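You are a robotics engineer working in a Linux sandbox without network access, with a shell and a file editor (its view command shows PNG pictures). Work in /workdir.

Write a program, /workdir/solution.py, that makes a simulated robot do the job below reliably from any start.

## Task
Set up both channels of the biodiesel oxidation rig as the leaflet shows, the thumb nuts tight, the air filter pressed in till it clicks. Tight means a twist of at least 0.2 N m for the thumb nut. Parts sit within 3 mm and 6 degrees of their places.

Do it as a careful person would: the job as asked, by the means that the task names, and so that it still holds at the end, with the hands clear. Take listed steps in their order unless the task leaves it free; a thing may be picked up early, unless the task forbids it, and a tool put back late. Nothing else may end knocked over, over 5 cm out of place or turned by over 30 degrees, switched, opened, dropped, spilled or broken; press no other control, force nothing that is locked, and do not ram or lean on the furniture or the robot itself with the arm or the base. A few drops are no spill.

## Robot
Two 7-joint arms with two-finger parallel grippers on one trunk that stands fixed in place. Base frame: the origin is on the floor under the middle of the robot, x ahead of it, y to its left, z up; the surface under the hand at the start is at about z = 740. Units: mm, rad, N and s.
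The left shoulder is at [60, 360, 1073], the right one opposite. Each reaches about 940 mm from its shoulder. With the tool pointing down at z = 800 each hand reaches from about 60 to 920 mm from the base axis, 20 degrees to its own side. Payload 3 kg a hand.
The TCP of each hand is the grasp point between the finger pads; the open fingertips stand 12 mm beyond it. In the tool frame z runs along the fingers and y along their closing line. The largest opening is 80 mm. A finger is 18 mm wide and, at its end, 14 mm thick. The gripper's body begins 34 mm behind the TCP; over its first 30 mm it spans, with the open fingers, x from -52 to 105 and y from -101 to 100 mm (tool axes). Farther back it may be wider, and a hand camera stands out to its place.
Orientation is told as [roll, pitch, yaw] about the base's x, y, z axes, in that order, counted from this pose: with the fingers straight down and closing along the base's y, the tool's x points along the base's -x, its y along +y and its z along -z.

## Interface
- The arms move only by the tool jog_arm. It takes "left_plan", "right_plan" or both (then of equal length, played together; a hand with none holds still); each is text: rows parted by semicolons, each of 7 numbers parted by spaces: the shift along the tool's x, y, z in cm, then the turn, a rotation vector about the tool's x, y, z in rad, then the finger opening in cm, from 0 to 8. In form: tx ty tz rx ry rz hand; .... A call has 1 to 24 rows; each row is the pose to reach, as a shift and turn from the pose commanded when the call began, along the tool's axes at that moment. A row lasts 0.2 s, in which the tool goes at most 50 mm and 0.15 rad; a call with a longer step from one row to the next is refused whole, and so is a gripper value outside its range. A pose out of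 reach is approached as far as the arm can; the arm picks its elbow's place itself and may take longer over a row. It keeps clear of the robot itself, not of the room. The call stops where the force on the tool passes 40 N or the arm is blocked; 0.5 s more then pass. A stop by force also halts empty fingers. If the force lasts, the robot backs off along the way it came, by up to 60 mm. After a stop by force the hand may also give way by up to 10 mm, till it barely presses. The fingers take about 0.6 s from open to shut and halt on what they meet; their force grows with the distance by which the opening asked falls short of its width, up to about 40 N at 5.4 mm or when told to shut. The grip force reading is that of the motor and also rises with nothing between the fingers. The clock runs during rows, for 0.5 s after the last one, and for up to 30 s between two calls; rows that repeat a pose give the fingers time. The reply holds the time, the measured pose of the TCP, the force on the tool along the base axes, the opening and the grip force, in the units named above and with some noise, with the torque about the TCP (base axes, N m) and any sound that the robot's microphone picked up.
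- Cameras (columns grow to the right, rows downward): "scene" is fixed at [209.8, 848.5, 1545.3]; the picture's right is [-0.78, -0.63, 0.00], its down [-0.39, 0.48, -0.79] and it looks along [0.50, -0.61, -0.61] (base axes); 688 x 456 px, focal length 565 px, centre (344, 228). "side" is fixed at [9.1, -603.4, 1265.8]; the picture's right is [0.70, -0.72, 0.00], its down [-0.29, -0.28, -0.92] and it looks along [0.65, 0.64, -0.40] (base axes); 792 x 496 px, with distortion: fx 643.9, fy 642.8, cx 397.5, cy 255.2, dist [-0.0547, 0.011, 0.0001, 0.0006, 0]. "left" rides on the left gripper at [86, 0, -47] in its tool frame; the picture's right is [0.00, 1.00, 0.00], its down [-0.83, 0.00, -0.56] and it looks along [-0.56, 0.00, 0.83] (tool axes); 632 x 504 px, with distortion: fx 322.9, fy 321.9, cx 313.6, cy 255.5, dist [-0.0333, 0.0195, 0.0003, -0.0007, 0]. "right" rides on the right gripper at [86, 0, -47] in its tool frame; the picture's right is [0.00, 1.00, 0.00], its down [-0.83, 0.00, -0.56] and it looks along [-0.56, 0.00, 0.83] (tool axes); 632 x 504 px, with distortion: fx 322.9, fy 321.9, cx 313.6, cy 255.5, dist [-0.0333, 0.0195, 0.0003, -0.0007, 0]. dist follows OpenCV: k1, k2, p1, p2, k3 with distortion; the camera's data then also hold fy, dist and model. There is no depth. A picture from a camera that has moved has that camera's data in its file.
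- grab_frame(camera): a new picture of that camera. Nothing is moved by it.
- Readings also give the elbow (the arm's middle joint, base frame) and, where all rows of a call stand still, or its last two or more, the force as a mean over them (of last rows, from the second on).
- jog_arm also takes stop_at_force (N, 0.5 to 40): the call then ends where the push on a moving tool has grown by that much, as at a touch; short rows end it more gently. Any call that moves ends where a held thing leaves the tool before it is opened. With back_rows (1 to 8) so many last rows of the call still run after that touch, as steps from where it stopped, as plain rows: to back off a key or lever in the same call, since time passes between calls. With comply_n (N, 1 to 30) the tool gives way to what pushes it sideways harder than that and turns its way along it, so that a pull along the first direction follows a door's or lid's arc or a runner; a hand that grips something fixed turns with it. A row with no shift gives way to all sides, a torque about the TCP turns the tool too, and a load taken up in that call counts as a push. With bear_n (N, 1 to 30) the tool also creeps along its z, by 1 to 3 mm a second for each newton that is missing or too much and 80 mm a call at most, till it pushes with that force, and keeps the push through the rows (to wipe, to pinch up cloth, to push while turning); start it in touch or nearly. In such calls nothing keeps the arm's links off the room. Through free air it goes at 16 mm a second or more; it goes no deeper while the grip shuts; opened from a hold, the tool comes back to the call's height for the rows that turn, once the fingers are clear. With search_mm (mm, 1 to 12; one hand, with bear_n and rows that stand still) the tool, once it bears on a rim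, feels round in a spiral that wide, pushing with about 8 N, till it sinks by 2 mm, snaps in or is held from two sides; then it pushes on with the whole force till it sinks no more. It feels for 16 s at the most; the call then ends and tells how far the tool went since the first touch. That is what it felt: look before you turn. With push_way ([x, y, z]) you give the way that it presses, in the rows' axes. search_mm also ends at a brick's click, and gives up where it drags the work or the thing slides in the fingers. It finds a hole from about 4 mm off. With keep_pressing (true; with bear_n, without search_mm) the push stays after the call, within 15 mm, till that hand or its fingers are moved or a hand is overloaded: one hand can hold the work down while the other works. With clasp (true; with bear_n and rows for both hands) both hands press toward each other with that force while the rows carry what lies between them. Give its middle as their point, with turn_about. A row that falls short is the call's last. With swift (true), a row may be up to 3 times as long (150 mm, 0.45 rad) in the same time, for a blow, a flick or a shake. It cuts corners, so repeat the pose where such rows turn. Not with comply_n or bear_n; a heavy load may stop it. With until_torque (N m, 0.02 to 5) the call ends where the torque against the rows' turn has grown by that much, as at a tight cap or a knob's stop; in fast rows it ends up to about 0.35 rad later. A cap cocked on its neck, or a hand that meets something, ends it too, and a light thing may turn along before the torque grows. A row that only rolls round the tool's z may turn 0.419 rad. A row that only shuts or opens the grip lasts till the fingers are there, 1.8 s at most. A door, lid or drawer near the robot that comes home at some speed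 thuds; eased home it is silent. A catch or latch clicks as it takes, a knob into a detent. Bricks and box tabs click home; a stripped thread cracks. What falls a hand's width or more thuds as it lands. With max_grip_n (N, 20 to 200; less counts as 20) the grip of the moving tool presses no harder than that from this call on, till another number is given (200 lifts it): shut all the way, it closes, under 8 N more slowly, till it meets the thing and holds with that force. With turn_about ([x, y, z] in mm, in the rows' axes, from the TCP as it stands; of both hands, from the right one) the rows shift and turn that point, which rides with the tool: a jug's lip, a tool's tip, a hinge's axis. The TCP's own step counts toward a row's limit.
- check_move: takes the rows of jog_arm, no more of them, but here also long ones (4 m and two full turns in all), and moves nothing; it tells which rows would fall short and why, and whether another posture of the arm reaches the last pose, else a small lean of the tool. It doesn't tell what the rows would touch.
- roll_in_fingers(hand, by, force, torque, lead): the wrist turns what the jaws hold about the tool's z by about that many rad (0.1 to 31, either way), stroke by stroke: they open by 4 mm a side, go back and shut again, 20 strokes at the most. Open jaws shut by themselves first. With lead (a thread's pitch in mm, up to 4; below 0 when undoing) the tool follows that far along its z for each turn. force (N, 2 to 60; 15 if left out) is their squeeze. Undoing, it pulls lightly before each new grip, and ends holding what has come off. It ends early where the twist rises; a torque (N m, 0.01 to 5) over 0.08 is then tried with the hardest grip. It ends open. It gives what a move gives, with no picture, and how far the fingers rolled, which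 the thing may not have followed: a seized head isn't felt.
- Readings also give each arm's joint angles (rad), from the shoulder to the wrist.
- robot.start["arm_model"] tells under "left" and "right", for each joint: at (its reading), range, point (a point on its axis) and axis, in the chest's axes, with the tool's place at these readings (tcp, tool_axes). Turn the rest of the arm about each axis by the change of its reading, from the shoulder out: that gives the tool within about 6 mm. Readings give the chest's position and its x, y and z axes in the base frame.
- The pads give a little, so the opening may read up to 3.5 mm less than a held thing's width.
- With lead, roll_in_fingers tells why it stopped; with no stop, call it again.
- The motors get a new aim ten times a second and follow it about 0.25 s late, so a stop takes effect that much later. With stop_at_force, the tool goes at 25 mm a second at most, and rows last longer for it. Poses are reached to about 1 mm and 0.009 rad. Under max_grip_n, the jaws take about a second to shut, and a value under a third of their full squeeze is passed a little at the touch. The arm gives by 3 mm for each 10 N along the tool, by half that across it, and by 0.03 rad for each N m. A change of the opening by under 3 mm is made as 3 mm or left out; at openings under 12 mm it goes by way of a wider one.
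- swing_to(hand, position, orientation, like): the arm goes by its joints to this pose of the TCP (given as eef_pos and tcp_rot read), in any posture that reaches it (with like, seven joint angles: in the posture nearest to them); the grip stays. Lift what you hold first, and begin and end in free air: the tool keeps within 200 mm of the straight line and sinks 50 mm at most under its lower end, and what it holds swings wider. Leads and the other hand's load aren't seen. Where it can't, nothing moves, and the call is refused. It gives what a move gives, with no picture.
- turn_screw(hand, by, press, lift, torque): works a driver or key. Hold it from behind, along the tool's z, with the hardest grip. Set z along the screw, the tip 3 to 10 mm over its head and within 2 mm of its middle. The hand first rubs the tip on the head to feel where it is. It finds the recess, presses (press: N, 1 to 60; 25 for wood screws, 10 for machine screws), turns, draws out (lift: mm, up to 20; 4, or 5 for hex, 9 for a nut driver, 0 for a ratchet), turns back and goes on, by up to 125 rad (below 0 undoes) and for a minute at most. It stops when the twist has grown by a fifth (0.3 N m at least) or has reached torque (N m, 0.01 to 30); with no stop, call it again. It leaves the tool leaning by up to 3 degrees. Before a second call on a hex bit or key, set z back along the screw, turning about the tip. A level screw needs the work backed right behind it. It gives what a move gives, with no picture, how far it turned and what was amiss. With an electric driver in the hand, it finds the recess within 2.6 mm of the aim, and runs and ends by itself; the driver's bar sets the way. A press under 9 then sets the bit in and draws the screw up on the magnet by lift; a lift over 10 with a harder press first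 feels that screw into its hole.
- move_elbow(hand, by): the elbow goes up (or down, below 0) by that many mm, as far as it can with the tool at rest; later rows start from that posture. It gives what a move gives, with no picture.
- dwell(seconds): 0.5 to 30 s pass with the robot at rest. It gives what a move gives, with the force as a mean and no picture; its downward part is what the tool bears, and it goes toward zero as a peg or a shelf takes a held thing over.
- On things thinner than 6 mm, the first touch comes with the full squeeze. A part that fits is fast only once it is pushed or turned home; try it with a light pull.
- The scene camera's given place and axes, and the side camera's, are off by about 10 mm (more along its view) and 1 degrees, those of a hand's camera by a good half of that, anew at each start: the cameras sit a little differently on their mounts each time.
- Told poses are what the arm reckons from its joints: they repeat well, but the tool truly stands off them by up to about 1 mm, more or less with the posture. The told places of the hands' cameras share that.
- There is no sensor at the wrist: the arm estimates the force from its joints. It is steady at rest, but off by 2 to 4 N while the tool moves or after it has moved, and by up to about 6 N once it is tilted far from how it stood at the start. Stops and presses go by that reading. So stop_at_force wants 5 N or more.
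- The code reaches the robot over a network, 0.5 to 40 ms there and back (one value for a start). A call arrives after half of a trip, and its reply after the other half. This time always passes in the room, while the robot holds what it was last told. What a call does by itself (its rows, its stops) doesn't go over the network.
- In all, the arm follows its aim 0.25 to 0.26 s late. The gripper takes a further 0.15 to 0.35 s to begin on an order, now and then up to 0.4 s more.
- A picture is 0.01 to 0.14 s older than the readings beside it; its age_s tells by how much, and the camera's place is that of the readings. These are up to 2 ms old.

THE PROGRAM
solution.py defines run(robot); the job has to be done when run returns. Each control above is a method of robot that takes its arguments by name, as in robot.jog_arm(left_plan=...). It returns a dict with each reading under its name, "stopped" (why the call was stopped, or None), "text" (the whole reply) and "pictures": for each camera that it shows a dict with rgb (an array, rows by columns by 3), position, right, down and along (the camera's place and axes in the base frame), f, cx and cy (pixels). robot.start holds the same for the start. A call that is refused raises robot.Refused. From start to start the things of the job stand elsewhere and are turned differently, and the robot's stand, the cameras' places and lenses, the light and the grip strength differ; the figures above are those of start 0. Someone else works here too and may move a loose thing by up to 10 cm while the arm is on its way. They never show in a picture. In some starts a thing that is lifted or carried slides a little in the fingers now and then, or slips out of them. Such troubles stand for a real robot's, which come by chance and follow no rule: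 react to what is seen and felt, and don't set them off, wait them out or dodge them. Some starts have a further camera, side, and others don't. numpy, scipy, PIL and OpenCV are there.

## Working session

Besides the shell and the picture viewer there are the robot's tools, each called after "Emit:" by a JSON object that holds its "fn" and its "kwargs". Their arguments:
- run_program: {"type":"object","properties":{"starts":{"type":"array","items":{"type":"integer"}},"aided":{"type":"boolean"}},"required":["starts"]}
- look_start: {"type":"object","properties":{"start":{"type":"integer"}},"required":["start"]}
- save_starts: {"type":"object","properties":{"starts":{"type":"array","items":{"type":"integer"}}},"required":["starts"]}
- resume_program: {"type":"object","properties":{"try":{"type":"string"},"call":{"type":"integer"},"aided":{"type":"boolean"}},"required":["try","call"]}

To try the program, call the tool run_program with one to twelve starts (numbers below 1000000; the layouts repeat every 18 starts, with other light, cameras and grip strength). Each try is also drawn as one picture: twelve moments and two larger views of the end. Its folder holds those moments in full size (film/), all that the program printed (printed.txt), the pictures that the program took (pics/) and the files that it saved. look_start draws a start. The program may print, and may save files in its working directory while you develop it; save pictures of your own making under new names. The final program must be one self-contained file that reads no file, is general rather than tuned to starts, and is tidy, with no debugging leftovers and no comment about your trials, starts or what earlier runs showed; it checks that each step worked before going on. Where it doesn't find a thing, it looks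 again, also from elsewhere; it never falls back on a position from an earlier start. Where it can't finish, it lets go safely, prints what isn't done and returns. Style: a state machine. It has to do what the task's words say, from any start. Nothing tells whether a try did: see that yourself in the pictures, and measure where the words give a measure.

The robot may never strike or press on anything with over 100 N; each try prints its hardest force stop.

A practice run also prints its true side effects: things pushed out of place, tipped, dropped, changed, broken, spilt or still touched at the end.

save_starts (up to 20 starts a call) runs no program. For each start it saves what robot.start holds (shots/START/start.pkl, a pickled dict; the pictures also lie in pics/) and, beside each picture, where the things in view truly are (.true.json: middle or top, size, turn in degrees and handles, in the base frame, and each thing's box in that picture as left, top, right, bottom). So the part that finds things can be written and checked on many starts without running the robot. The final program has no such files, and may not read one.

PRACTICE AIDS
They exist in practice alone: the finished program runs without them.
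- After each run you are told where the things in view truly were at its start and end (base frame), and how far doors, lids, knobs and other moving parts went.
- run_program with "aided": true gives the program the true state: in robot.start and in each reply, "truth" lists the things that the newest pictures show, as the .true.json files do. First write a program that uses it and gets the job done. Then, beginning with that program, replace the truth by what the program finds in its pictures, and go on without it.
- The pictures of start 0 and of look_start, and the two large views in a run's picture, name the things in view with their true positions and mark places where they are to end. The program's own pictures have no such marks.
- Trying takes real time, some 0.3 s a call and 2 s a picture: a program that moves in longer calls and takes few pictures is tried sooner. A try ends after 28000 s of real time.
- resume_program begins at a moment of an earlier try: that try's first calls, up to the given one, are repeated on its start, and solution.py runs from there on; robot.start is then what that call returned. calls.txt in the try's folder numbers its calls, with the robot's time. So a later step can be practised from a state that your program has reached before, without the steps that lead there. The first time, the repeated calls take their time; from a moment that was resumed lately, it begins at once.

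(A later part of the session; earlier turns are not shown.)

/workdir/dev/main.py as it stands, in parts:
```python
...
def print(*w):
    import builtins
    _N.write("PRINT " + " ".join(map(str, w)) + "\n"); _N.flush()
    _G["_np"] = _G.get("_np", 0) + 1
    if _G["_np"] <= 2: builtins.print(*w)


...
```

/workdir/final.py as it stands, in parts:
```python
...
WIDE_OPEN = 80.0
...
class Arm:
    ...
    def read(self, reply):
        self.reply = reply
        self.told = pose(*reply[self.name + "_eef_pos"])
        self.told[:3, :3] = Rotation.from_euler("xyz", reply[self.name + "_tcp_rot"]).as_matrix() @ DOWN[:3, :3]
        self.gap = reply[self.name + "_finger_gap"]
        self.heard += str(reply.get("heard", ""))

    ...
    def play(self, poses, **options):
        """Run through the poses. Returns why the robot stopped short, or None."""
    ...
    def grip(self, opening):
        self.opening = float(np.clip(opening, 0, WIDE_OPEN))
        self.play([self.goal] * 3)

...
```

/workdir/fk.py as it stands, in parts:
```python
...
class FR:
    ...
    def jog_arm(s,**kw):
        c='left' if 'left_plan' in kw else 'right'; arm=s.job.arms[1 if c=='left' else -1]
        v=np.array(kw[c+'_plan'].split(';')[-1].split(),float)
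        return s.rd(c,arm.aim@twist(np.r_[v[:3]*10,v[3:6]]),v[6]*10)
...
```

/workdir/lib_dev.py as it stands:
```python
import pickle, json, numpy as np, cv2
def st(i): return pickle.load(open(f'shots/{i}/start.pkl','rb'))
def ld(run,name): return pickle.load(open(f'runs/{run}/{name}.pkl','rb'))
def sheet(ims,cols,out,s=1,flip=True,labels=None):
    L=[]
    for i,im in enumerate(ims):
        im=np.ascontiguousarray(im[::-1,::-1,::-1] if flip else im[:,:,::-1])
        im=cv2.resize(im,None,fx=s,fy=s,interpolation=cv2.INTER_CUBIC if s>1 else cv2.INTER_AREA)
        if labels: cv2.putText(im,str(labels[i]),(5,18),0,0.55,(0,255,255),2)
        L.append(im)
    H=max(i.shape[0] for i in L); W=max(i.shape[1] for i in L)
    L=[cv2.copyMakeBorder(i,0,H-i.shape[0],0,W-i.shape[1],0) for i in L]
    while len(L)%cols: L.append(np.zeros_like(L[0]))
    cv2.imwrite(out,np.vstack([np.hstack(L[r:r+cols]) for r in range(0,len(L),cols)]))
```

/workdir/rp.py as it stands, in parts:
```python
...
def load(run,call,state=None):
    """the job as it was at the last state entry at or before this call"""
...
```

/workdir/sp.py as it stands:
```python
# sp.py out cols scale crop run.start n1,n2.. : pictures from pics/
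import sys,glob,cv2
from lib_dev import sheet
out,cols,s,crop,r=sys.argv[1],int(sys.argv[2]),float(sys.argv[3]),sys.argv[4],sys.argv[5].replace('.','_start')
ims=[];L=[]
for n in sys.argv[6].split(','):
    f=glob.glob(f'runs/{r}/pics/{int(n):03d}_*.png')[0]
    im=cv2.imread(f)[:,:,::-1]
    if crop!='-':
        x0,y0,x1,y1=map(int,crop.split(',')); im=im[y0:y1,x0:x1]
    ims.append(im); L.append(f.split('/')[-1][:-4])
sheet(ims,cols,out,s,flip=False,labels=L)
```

```bash
cd /workdir && cat > segs.py <<'E'
import glob,sys
def segs(r):
    r=r.replace('.','_start')
    L=[l.split() for l in open(f'runs/{r}/calls.txt')]
    pics=sorted(int(f.split('/')[-1][:3]) for f in glob.glob(f'runs/{r}/pics/*t.json'))[2:]
    out=[];cur=[];t=0;k=0
    for n,tt,_,name in L:
        d=float(tt)-t;t=float(tt)
        if name=='grab_frame': out.append((pics[k],int(n),cur));k+=1;cur=[]
        else: cur.append(('r' if name[0]=='r' else '')+'%.1f'%d)
    return out
if __name__=='__main__':
    a,b=int(sys.argv[2]),int(sys.argv[3])
    print(sys.argv[1],' | '.join('%s>%d(c%d)'%(' '.join(c),p,n) for p,n,c in segs(sys.argv[1]) if a<=p<=b))
E
python3 segs.py 040.129 149 191; python3 segs.py 040.131 146 189; python3 segs.py 040.131 273 296;  python3 segs.py 040.131 362 421; python3 segs.py 040.140 183 204; python3 segs.py 040.140 239 270; python3 segs.py 040.136 98 216; python3 - <<'E'
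import glob,json,numpy as np
for s in (129,131,132,137,130):
    print(s,[json.load(open(f)).get('age_s') for f in sorted(glob.glob(f'runs/040_start{s}/pics/*t.json'))[5:8]])
E
```

```text
040.129 2.5 1.4>149(c122) | 1.3 1.6 1.6>153(c126) | 4.6>155(c128) | 1.1 3.0 1.5 1.3>161(c133) | 3.1 2.9>165(c136) | 2.5 1.7 2.0>169(c140) | 1.5 1.1>172(c143) | 2.8>174(c145) | 4.7>177(c147) | 7.3>179(c149) | 1.4 1.7 2.0>183(c153) | 4.7>186(c155) | 1.1 2.7 2.0 1.3>191(c160)
040.131 2.1 1.6>146(c121) | 1.4 1.7 1.8>151(c125) | 4.3>153(c127) | 1.1 3.0 1.5 1.3>159(c132) | 2.8 2.5>162(c135) | 1.4 1.6 2.0>166(c139) | 1.4 1.1>170(c142) | 2.8>172(c144) | 4.7>174(c146) | 8.1>177(c148) | 1.3 1.7 2.0>181(c152) | 4.4>183(c154) | 1.1 2.8 1.3 1.3>189(c159)
040.131 2.4>273(c236) | 1.3 1.3 1.7>278(c240) | 1.8 3.5 2.5>282(c244) | 2.8>284(c246) | 4.7>286(c248) | 10.8 3.4>290(c251) | 1.8 1.4 1.5>294(c255) | 3.5>296(c257)
040.131 2.4>362(c316) | 1.5 1.6 1.5>366(c320) | 1.4 1.3>369(c323) | 2.8>371(c325) | 4.7>374(c327) | 32.1>376(c329) | 1.5 2.7 1.7>380(c333) | 2.4 3.1 5.4 1.1 1.5 1.3 6.3>389(c341) | 1.8>391(c343) | 2.7>393(c345) | 4.9>395(c347) | 6.7>397(c349) | 1.2 1.3 1.5>401(c353) | 2.4 4.1>404(c356) | 3.7>406(c358) | 1.0 1.9 1.5>410(c362) | 1.5 1.8 4.1 2.8>416(c367) | 1.1 7.2 1.3 1.3>421(c372)
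040.140 4.2>183(c155) | 1.5 1.7 2.0>187(c159) | 1.8 3.1>190(c162) | 2.8>193(c164) | 4.8>195(c166) | 5.8>197(c168) | 1.7 1.7 2.2>202(c172) | 3.7>204(c174)
040.140 5.4 0.7>239(c206) | 1.5 1.4 2.0>243(c210) | 1.5 1.9>246(c213) | 2.7>249(c215) | 4.8>251(c217) | 7.5>253(c219) | 1.4 1.4 1.5>257(c223) | 2.9 2.5 2.0 1.3 3.1>264(c229) | 1.9 1.4 2.0>268(c233) | 3.9>270(c235)
040.136 7.2 2.6>98(c79) | 1.6 1.3 1.6>102(c83) | 1.8 2.5>106(c86) | 2.7>108(c88) | 4.7>111(c90) | 24.6 1.5>115(c93) | 1.5 2.4 1.6>119(c97) | 2.4 1.1 2.6>124(c101) | 2.8>126(c103) | 4.8>129(c105) | 31.6>132(c107) | 5.1 3.8>135(c110) | 2.0 2.6 2.0>140(c114) | 2.3 4.6 2.4 1.3 1.3 3.6>148(c121) | 5.5>150(c123) | 2.8>152(c125) | 4.8>155(c127) | 16.4>158(c129) | 1.8 2.5 2.0>162(c133) | 2.3 2.2 4.1>166(c137) | 2.7>169(c139) | 4.7>171(c141) | 19.6>174(c143) | 3.8>176(c145) | 2.7>178(c147) | 4.7>180(c149) | 14.0 1.4>184(c152) | 1.9 2.3 1.5>188(c156) | 2.4 5.4 2.6>192(c160) | 12.8>195(c162) | 1.1 1.8 1.5>199(c166) | 1.6 1.8 4.1 2.6 2.5 1.4 1.3 6.1 3.8>210(c176) | 2.0 1.3 1.9>214(c180) | 4.5>216(c182)
129 [0.042, 0.024, 0.054]
131 [0.114, 0.107, 0.118]
132 [0.044, 0.032, 0.047]
137 [0.041, 0.03, 0.025]
130 [0.131, 0.117, 0.119]
```

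```bash
cd /workdir && ls runs/038_start121; cat nt.sh sum.sh; python3 sp.py /tmp/a.png 3 1 - 040.132 162,167,192,196
```

```text
calls.txt
film
film.png
log.txt
notes.txt
pics
printed.txt
replies.pkl
solution.py
states.pkl
#!/bin/bash
# nt.sh run.start [from-pattern] : compact notes
f=runs/${1/./_start}/notes.txt
sed -n "/${2:-=== }/,\$p" $f | grep -v -e PRINT -e ' -- ' ${3:+-e "$3"} | sed -e 's/  */ /g' -e 's/\[ /[/g' -e 's/ \]/]/g' -e 's/(\(0\.[0-9][0-9]\)[0-9]*)/\1/' -e 's/-0\. /0 /g;s/ 0\. / 0 /g' | cut -c1-220
#!/bin/bash
# sum.sh run : events
for d in runs/$1_start*; do echo "## $d: $(awk '/^===/{s=$2 $3} /SETBACK/{printf "%s%s@%s:%s ", (s!=p?s:""), "", $1, $4; p=s} /SLID/{printf "[slid %s@%s] ", s, $1}' $d/notes.txt | tr -d "[]'()" | cut -c1-600)"; done
```

View /tmp/a.png

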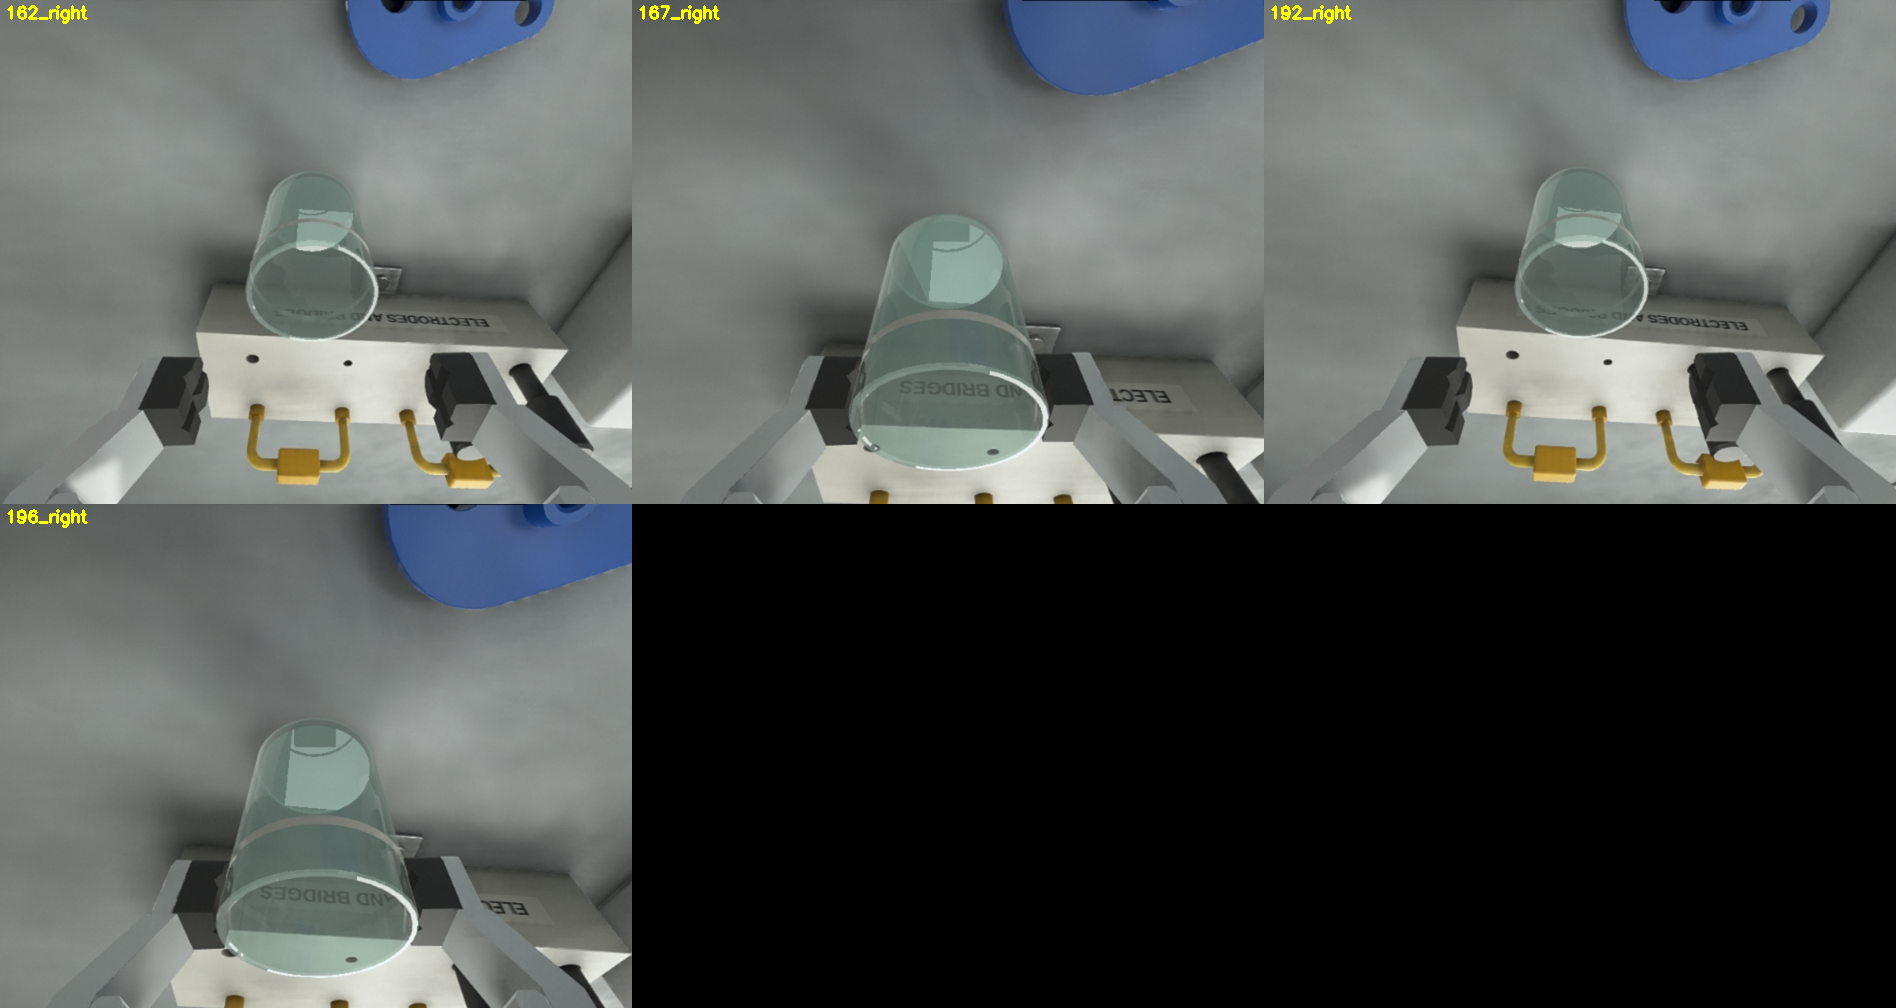

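```bash
cd /workdir && cp solution.py final_040.py && cat > solution.py <<'E'
def run(robot):
    print(robot.start["stopped"])
    print(robot.start["text"])
    print(robot.dwell(seconds=0.5)["text"])
E
```

```text
(no output)
```

Emit:
{"fn": "resume_program", "kwargs": {"try": "040_start132", "call": 138}}

```text
start 132: the program ran to its end; ended at 239 s after 1 calls; force stops 1, the hardest at 40 N; side effects: ox cup1 is still touched; picture: runs/041_start132/film.png
truly, at the start (base frame, mm): heat sleeve middle [693.0, 241.0, 769.0], turned -76.0 degrees; reaction tube middle [775.0, 407.0, 806.0], turned -90.0 degrees; measuring cup middle [616.0, 426.0, 775.0], turned -99.0 degrees; cup cover middle [613.0, 332.0, 752.0], turned -94.0 degrees; tube head middle [618.0, 229.0, 747.0], turned 76.0 degrees; air lance middle [780.0, 300.0, 817.0], turned 0.0 degrees; electrode middle [757.0, -160.0, 788.0], turned -90.0 degrees; vapour bridge middle [807.0, -190.0, 796.0], turned -90.0 degrees; heat sleeve middle [659.0, -181.0, 769.0], turned -84.0 degrees; reaction tube middle [775.0, 347.0, 806.0], turned -90.0 degrees; measuring cup middle [683.0, -292.0, 775.0], turned -123.0 degrees; cup cover middle [586.0, -248.0, 752.0], turned 88.0 degrees; tube head middle [559.0, -56.0, 747.0], turned -77.0 degrees; air lance middle [780.0, 258.0, 817.0], turned 0.0 degrees; electrode middle [757.0, -210.0, 788.0], turned -90.0 degrees; vapour bridge middle [807.0, -290.0, 796.0], turned -90.0 degrees
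truly, at the end (base frame, mm): heat sleeve middle [725.0, 92.0, 779.0], turned 154.0 degrees; reaction tube middle [725.0, 91.0, 813.0], turned -157.0 degrees; measuring cup middle [725.0, 166.0, 830.0], turned -159.0 degrees; cup cover middle [613.0, 332.0, 752.0], turned -94.0 degrees; tube head middle [618.0, 229.0, 747.0], turned 76.0 degrees; air lance middle [780.0, 300.0, 817.0], turned 0.0 degrees; electrode middle [757.0, -160.0, 788.0], turned -90.0 degrees; vapour bridge middle [807.0, -190.0, 796.0], turned -90.0 degrees; heat sleeve middle [725.0, 8.0, 779.0], turned -39.0 degrees; reaction tube middle [724.0, 7.0, 813.0], turned -75.0 degrees; measuring cup middle [683.0, -292.0, 775.0], turned -123.0 degrees; cup cover middle [586.0, -248.0, 752.0], turned 88.0 degrees; tube head middle [559.0, -56.0, 747.0], turned -77.0 degrees; air lance middle [780.0, 258.0, 817.0], turned 0.0 degrees; electrode middle [757.0, -210.0, 788.0], turned -90.0 degrees; vapour bridge middle [807.0, -290.0, 796.0], turned -90.0 degrees
stopped in row 1 (right hand): the force on the tool passed its limit at 40 N (the readings are from after the stop); the commanded pose is now the measured one
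time_s: 237.8
left_eef_pos: [441.4, 469.9, 1054.2]
left_tcp_rot: [0.005, 0.002, -0.005]
left_force: [-0.7, -0.1, 0.0]
left_mean force: [-0.55, -0.07, 0.15]
left_wrist_torque: [0.18, -0.01, 0.14]
left_finger_gap: 54.7
left_grasp_force: 0.1
left_joint angles: [-0.744, -0.489, 0.44, 2.564, 0.229, 1.037, -0.473]
left_elbow: [22.9, 277.9, 1387.1]
right_eef_pos: [683.5, -291.8, 805.1]
right_tcp_rot: [0.0, 0.004, 0.093]
right_force: [0.3, -1.1, -0.7]
right_mean force: [1.48, -0.21, 0.55]
right_wrist_torque: [0.22, -0.22, -0.01]
right_finger_gap: 49.4
right_grasp_force: 35.6
right_joint angles: [-0.541, 0.794, 0.689, 1.862, -0.721, 0.759, 0.461]
right_elbow: [318.0, -454.1, 1248.9]
right joints allow a turn about the tool's z of: [2.618, -4.363]
chest position: [-0.1, -0.1, 1073.1]
chest axes: [[1.0, 0.0, 0.0], [0.0, 1.0, 0.0], [0.0, 0.0, 1.0]]
stops so far: 1, the hardest at 40 N
stopped in row 1 (right hand): the force on the tool passed its limit at 40 N (the readings are from after the stop); the commanded pose is now the measured one
time_s: 238.9
left_eef_pos: [441.4, 469.9, 1054.2]
left_tcp_rot: [0.005, 0.002, -0.005]
left_force: [-0.7, 0.0, -0.1]
left_mean force: [-0.71, -0.01, -0.09]
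left_wrist_torque: [0.17, -0.02, 0.13]
left_finger_gap: 54.7
left_grasp_force: 0.1
left_joint angles: [-0.744, -0.489, 0.44, 2.564, 0.229, 1.037, -0.473]
left_elbow: [22.9, 277.9, 1387.1]
right_eef_pos: [683.5, -291.9, 805.1]
right_tcp_rot: [-0.002, 0.004, 0.093]
right_force: [0.0, -0.6, -1.1]
right_mean force: [0.24, -1.15, -1.09]
right_wrist_torque: [0.08, -0.21, -0.01]
right_finger_gap: 49.8
right_grasp_force: 0.8
right_joint angles: [-0.539, 0.792, 0.689, 1.862, -0.723, 0.759, 0.461]
right_elbow: [318.0, -454.1, 1248.9]
chest position: [-0.1, -0.1, 1073.1]
chest axes: [[1.0, 0.0, 0.0], [0.0, 1.0, 0.0], [0.0, 0.0, 1.0]]
stops so far: 1, the hardest at 40 N
```

```bash
cd /workdir && cp final_040.py solution.py && md5sum solution.py && cat $(ls -d runs/041*)/printed.txt
```

```text
f71cff7c05442751ba34378aef22f837  solution.py
stopped in row 1 (right hand): the force on the tool passed its limit at 40 N (the readings are from after the stop); the commanded pose is now the measured one
time_s: 237.8
left_eef_pos: [441.4, 469.9, 1054.2]
left_tcp_rot: [0.005, 0.002, -0.005]
left_force: [-0.7, -0.1, 0.0]
left_mean force: [-0.55, -0.07, 0.15]
left_wrist_torque: [0.18, -0.01, 0.14]
left_finger_gap: 54.7
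left_grasp_force: 0.1
left_joint angles: [-0.744, -0.489, 0.44, 2.564, 0.229, 1.037, -0.473]
left_elbow: [22.9, 277.9, 1387.1]
right_eef_pos: [683.5, -291.8, 805.1]
right_tcp_rot: [0.0, 0.004, 0.093]
right_force: [0.3, -1.1, -0.7]
right_mean force: [1.48, -0.21, 0.55]
right_wrist_torque: [0.22, -0.22, -0.01]
right_finger_gap: 49.4
right_grasp_force: 35.6
right_joint angles: [-0.541, 0.794, 0.689, 1.862, -0.721, 0.759, 0.461]
right_elbow: [318.0, -454.1, 1248.9]
right joints allow a turn about the tool's z of: [2.618, -4.363]
chest position: [-0.1, -0.1, 1073.1]
chest axes: [[1.0, 0.0, 0.0], [0.0, 1.0, 0.0], [0.0, 0.0, 1.0]]
stops so far: 1, the hardest at 40 N
stopped in row 1 (right hand): the force on the tool passed its limit at 40 N (the readings are from after the stop); the commanded pose is now the measured one
time_s: 238.9
left_eef_pos: [441.4, 469.9, 1054.2]
left_tcp_rot: [0.005, 0.002, -0.005]
left_force: [-0.7, 0.0, -0.1]
left_mean force: [-0.71, -0.01, -0.09]
left_wrist_torque: [0.17, -0.02, 0.13]
left_finger_gap: 54.7
left_grasp_force: 0.1
left_joint angles: [-0.744, -0.489, 0.44, 2.564, 0.229, 1.037, -0.473]
left_elbow: [22.9, 277.9, 1387.1]
right_eef_pos: [683.5, -291.9, 805.1]
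right_tcp_rot: [-0.002, 0.004, 0.093]
right_force: [0.0, -0.6, -1.1]
right_mean force: [0.24, -1.15, -1.09]
right_wrist_torque: [0.08, -0.21, -0.01]
right_finger_gap: 49.8
right_grasp_force: 0.8
right_joint angles: [-0.539, 0.792, 0.689, 1.862, -0.723, 0.759, 0.461]
right_elbow: [318.0, -454.1, 1248.9]
chest position: [-0.1, -0.1, 1073.1]
chest axes: [[1.0, 0.0, 0.0], [0.0, 1.0, 0.0], [0.0, 0.0, 1.0]]
stops so far: 1, the hardest at 40 N
```

```bash
cd /workdir && cat > solution.py <<'E'
def run(robot):
    for plan in ("0 0 0 0 0 0 0;"*2+"0 0 0 0 0 0 0", "0 0 -2 0 0 0 0;0 0 -4 0 0 0 0;0 0 -4 0 0 0 0"):
        r = robot.jog_arm(right_plan=plan)
        print(r["stopped"], r["right_eef_pos"], r["right_finger_gap"], r["right_grasp_force"])
E
```

```text
(no output)
```

Emit:
{"fn": "resume_program", "kwargs": {"try": "040_start132", "call": 138}}

```text
start 132: the program ran to its end; ended at 240 s after 2 calls; force stops 1, the hardest at 40 N; side effects: ox cup1 is still touched; picture: runs/042_start132/film.png
truly, at the start (base frame, mm): heat sleeve middle [693.0, 241.0, 769.0], turned -76.0 degrees; reaction tube middle [775.0, 407.0, 806.0], turned -90.0 degrees; measuring cup middle [616.0, 426.0, 775.0], turned -99.0 degrees; cup cover middle [613.0, 332.0, 752.0], turned -94.0 degrees; tube head middle [618.0, 229.0, 747.0], turned 76.0 degrees; air lance middle [780.0, 300.0, 817.0], turned 0.0 degrees; electrode middle [757.0, -160.0, 788.0], turned -90.0 degrees; vapour bridge middle [807.0, -190.0, 796.0], turned -90.0 degrees; heat sleeve middle [659.0, -181.0, 769.0], turned -84.0 degrees; reaction tube middle [775.0, 347.0, 806.0], turned -90.0 degrees; measuring cup middle [683.0, -292.0, 775.0], turned -123.0 degrees; cup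 cover middle [586.0, -248.0, 752.0], turned 88.0 degrees; tube head middle [559.0, -56.0, 747.0], turned -77.0 degrees; air lance middle [780.0, 258.0, 817.0], turned 0.0 degrees; electrode middle [757.0, -210.0, 788.0], turned -90.0 degrees; vapour bridge middle [807.0, -290.0, 796.0], turned -90.0 degrees
truly, at the end (base frame, mm): heat sleeve middle [725.0, 92.0, 779.0], turned 154.0 degrees; reaction tube middle [725.0, 91.0, 813.0], turned -157.0 degrees; measuring cup middle [725.0, 166.0, 830.0], turned -159.0 degrees; cup cover middle [613.0, 332.0, 752.0], turned -94.0 degrees; tube head middle [618.0, 229.0, 747.0], turned 76.0 degrees; air lance middle [780.0, 300.0, 817.0], turned 0.0 degrees; electrode middle [757.0, -160.0, 788.0], turned -90.0 degrees; vapour bridge middle [807.0, -190.0, 796.0], turned -90.0 degrees; heat sleeve middle [725.0, 8.0, 779.0], turned -39.0 degrees; reaction tube middle [724.0, 7.0, 813.0], turned -75.0 degrees; measuring cup middle [683.0, -292.0, 815.0], turned -123.0 degrees; cup cover middle [586.0, -248.0, 752.0], turned 88.0 degrees; tube head middle [559.0, -56.0, 747.0], turned -77.0 degrees; air lance middle [780.0, 258.0, 817.0], turned 0.0 degrees; electrode middle [757.0, -210.0, 788.0], turned -90.0 degrees; vapour bridge middle [807.0, -290.0, 796.0], turned -90.0 degrees
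stopped in row 1 (right hand): the held thing left the tool; the commanded pose is now the measured one [683.5, -292.0, 805.1] 49.3 35.9
None [683.2, -291.9, 844.5] 49.3 35.8
```

```bash
cd /workdir && cp final_040.py solution.py && cat runs/042*/printed.txt; grep -n -A4 "def grip" src/d_arm.py
```

```text
stopped in row 1 (right hand): the held thing left the tool; the commanded pose is now the measured one [683.5, -292.0, 805.1] 49.3 35.9
None [683.2, -291.9, 844.5] 49.3 35.8
195:    def grip(self, opening):
196-        self.opening = float(np.clip(opening, 0, WIDE_OPEN))
197-        self.play([self.goal] * 3)
198-
199-    def raise_elbow(self):
```

```bash
cd /workdir && python3 - <<'E'
p='src/d_arm.py'; s=open(p).read()
a='''    def grip(self, opening):
        self.opening = float(np.clip(opening, 0, WIDE_OPEN))
        self.play([self.goal] * 3)
'''
b='''    def grip(self, opening):
        """Move the fingers. A stop may halt them, so the order is then given again."""
        self.opening = float(np.clip(opening, 0, WIDE_OPEN))
        for _ in range(3):
            if not self.play([self.goal] * 3):
                break
'''
assert a in s; open(p,'w').write(s.replace(a,b))
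E
python3 tidy.py && cp final.py solution.py && diff final_040.py solution.py; md5sum solution.py
```

```text
2179 lines; long: []
999a1000
>         """Move the fingers. A stop may halt them, so the order is then given again."""
1001c1002,1004
<         self.play([self.goal] * 3)
---
>         for _ in range(3):
>             if not self.play([self.goal] * 3):
>                 break
870e82d97a0cc1b00cefda9bcb75dc8f  solution.py
```

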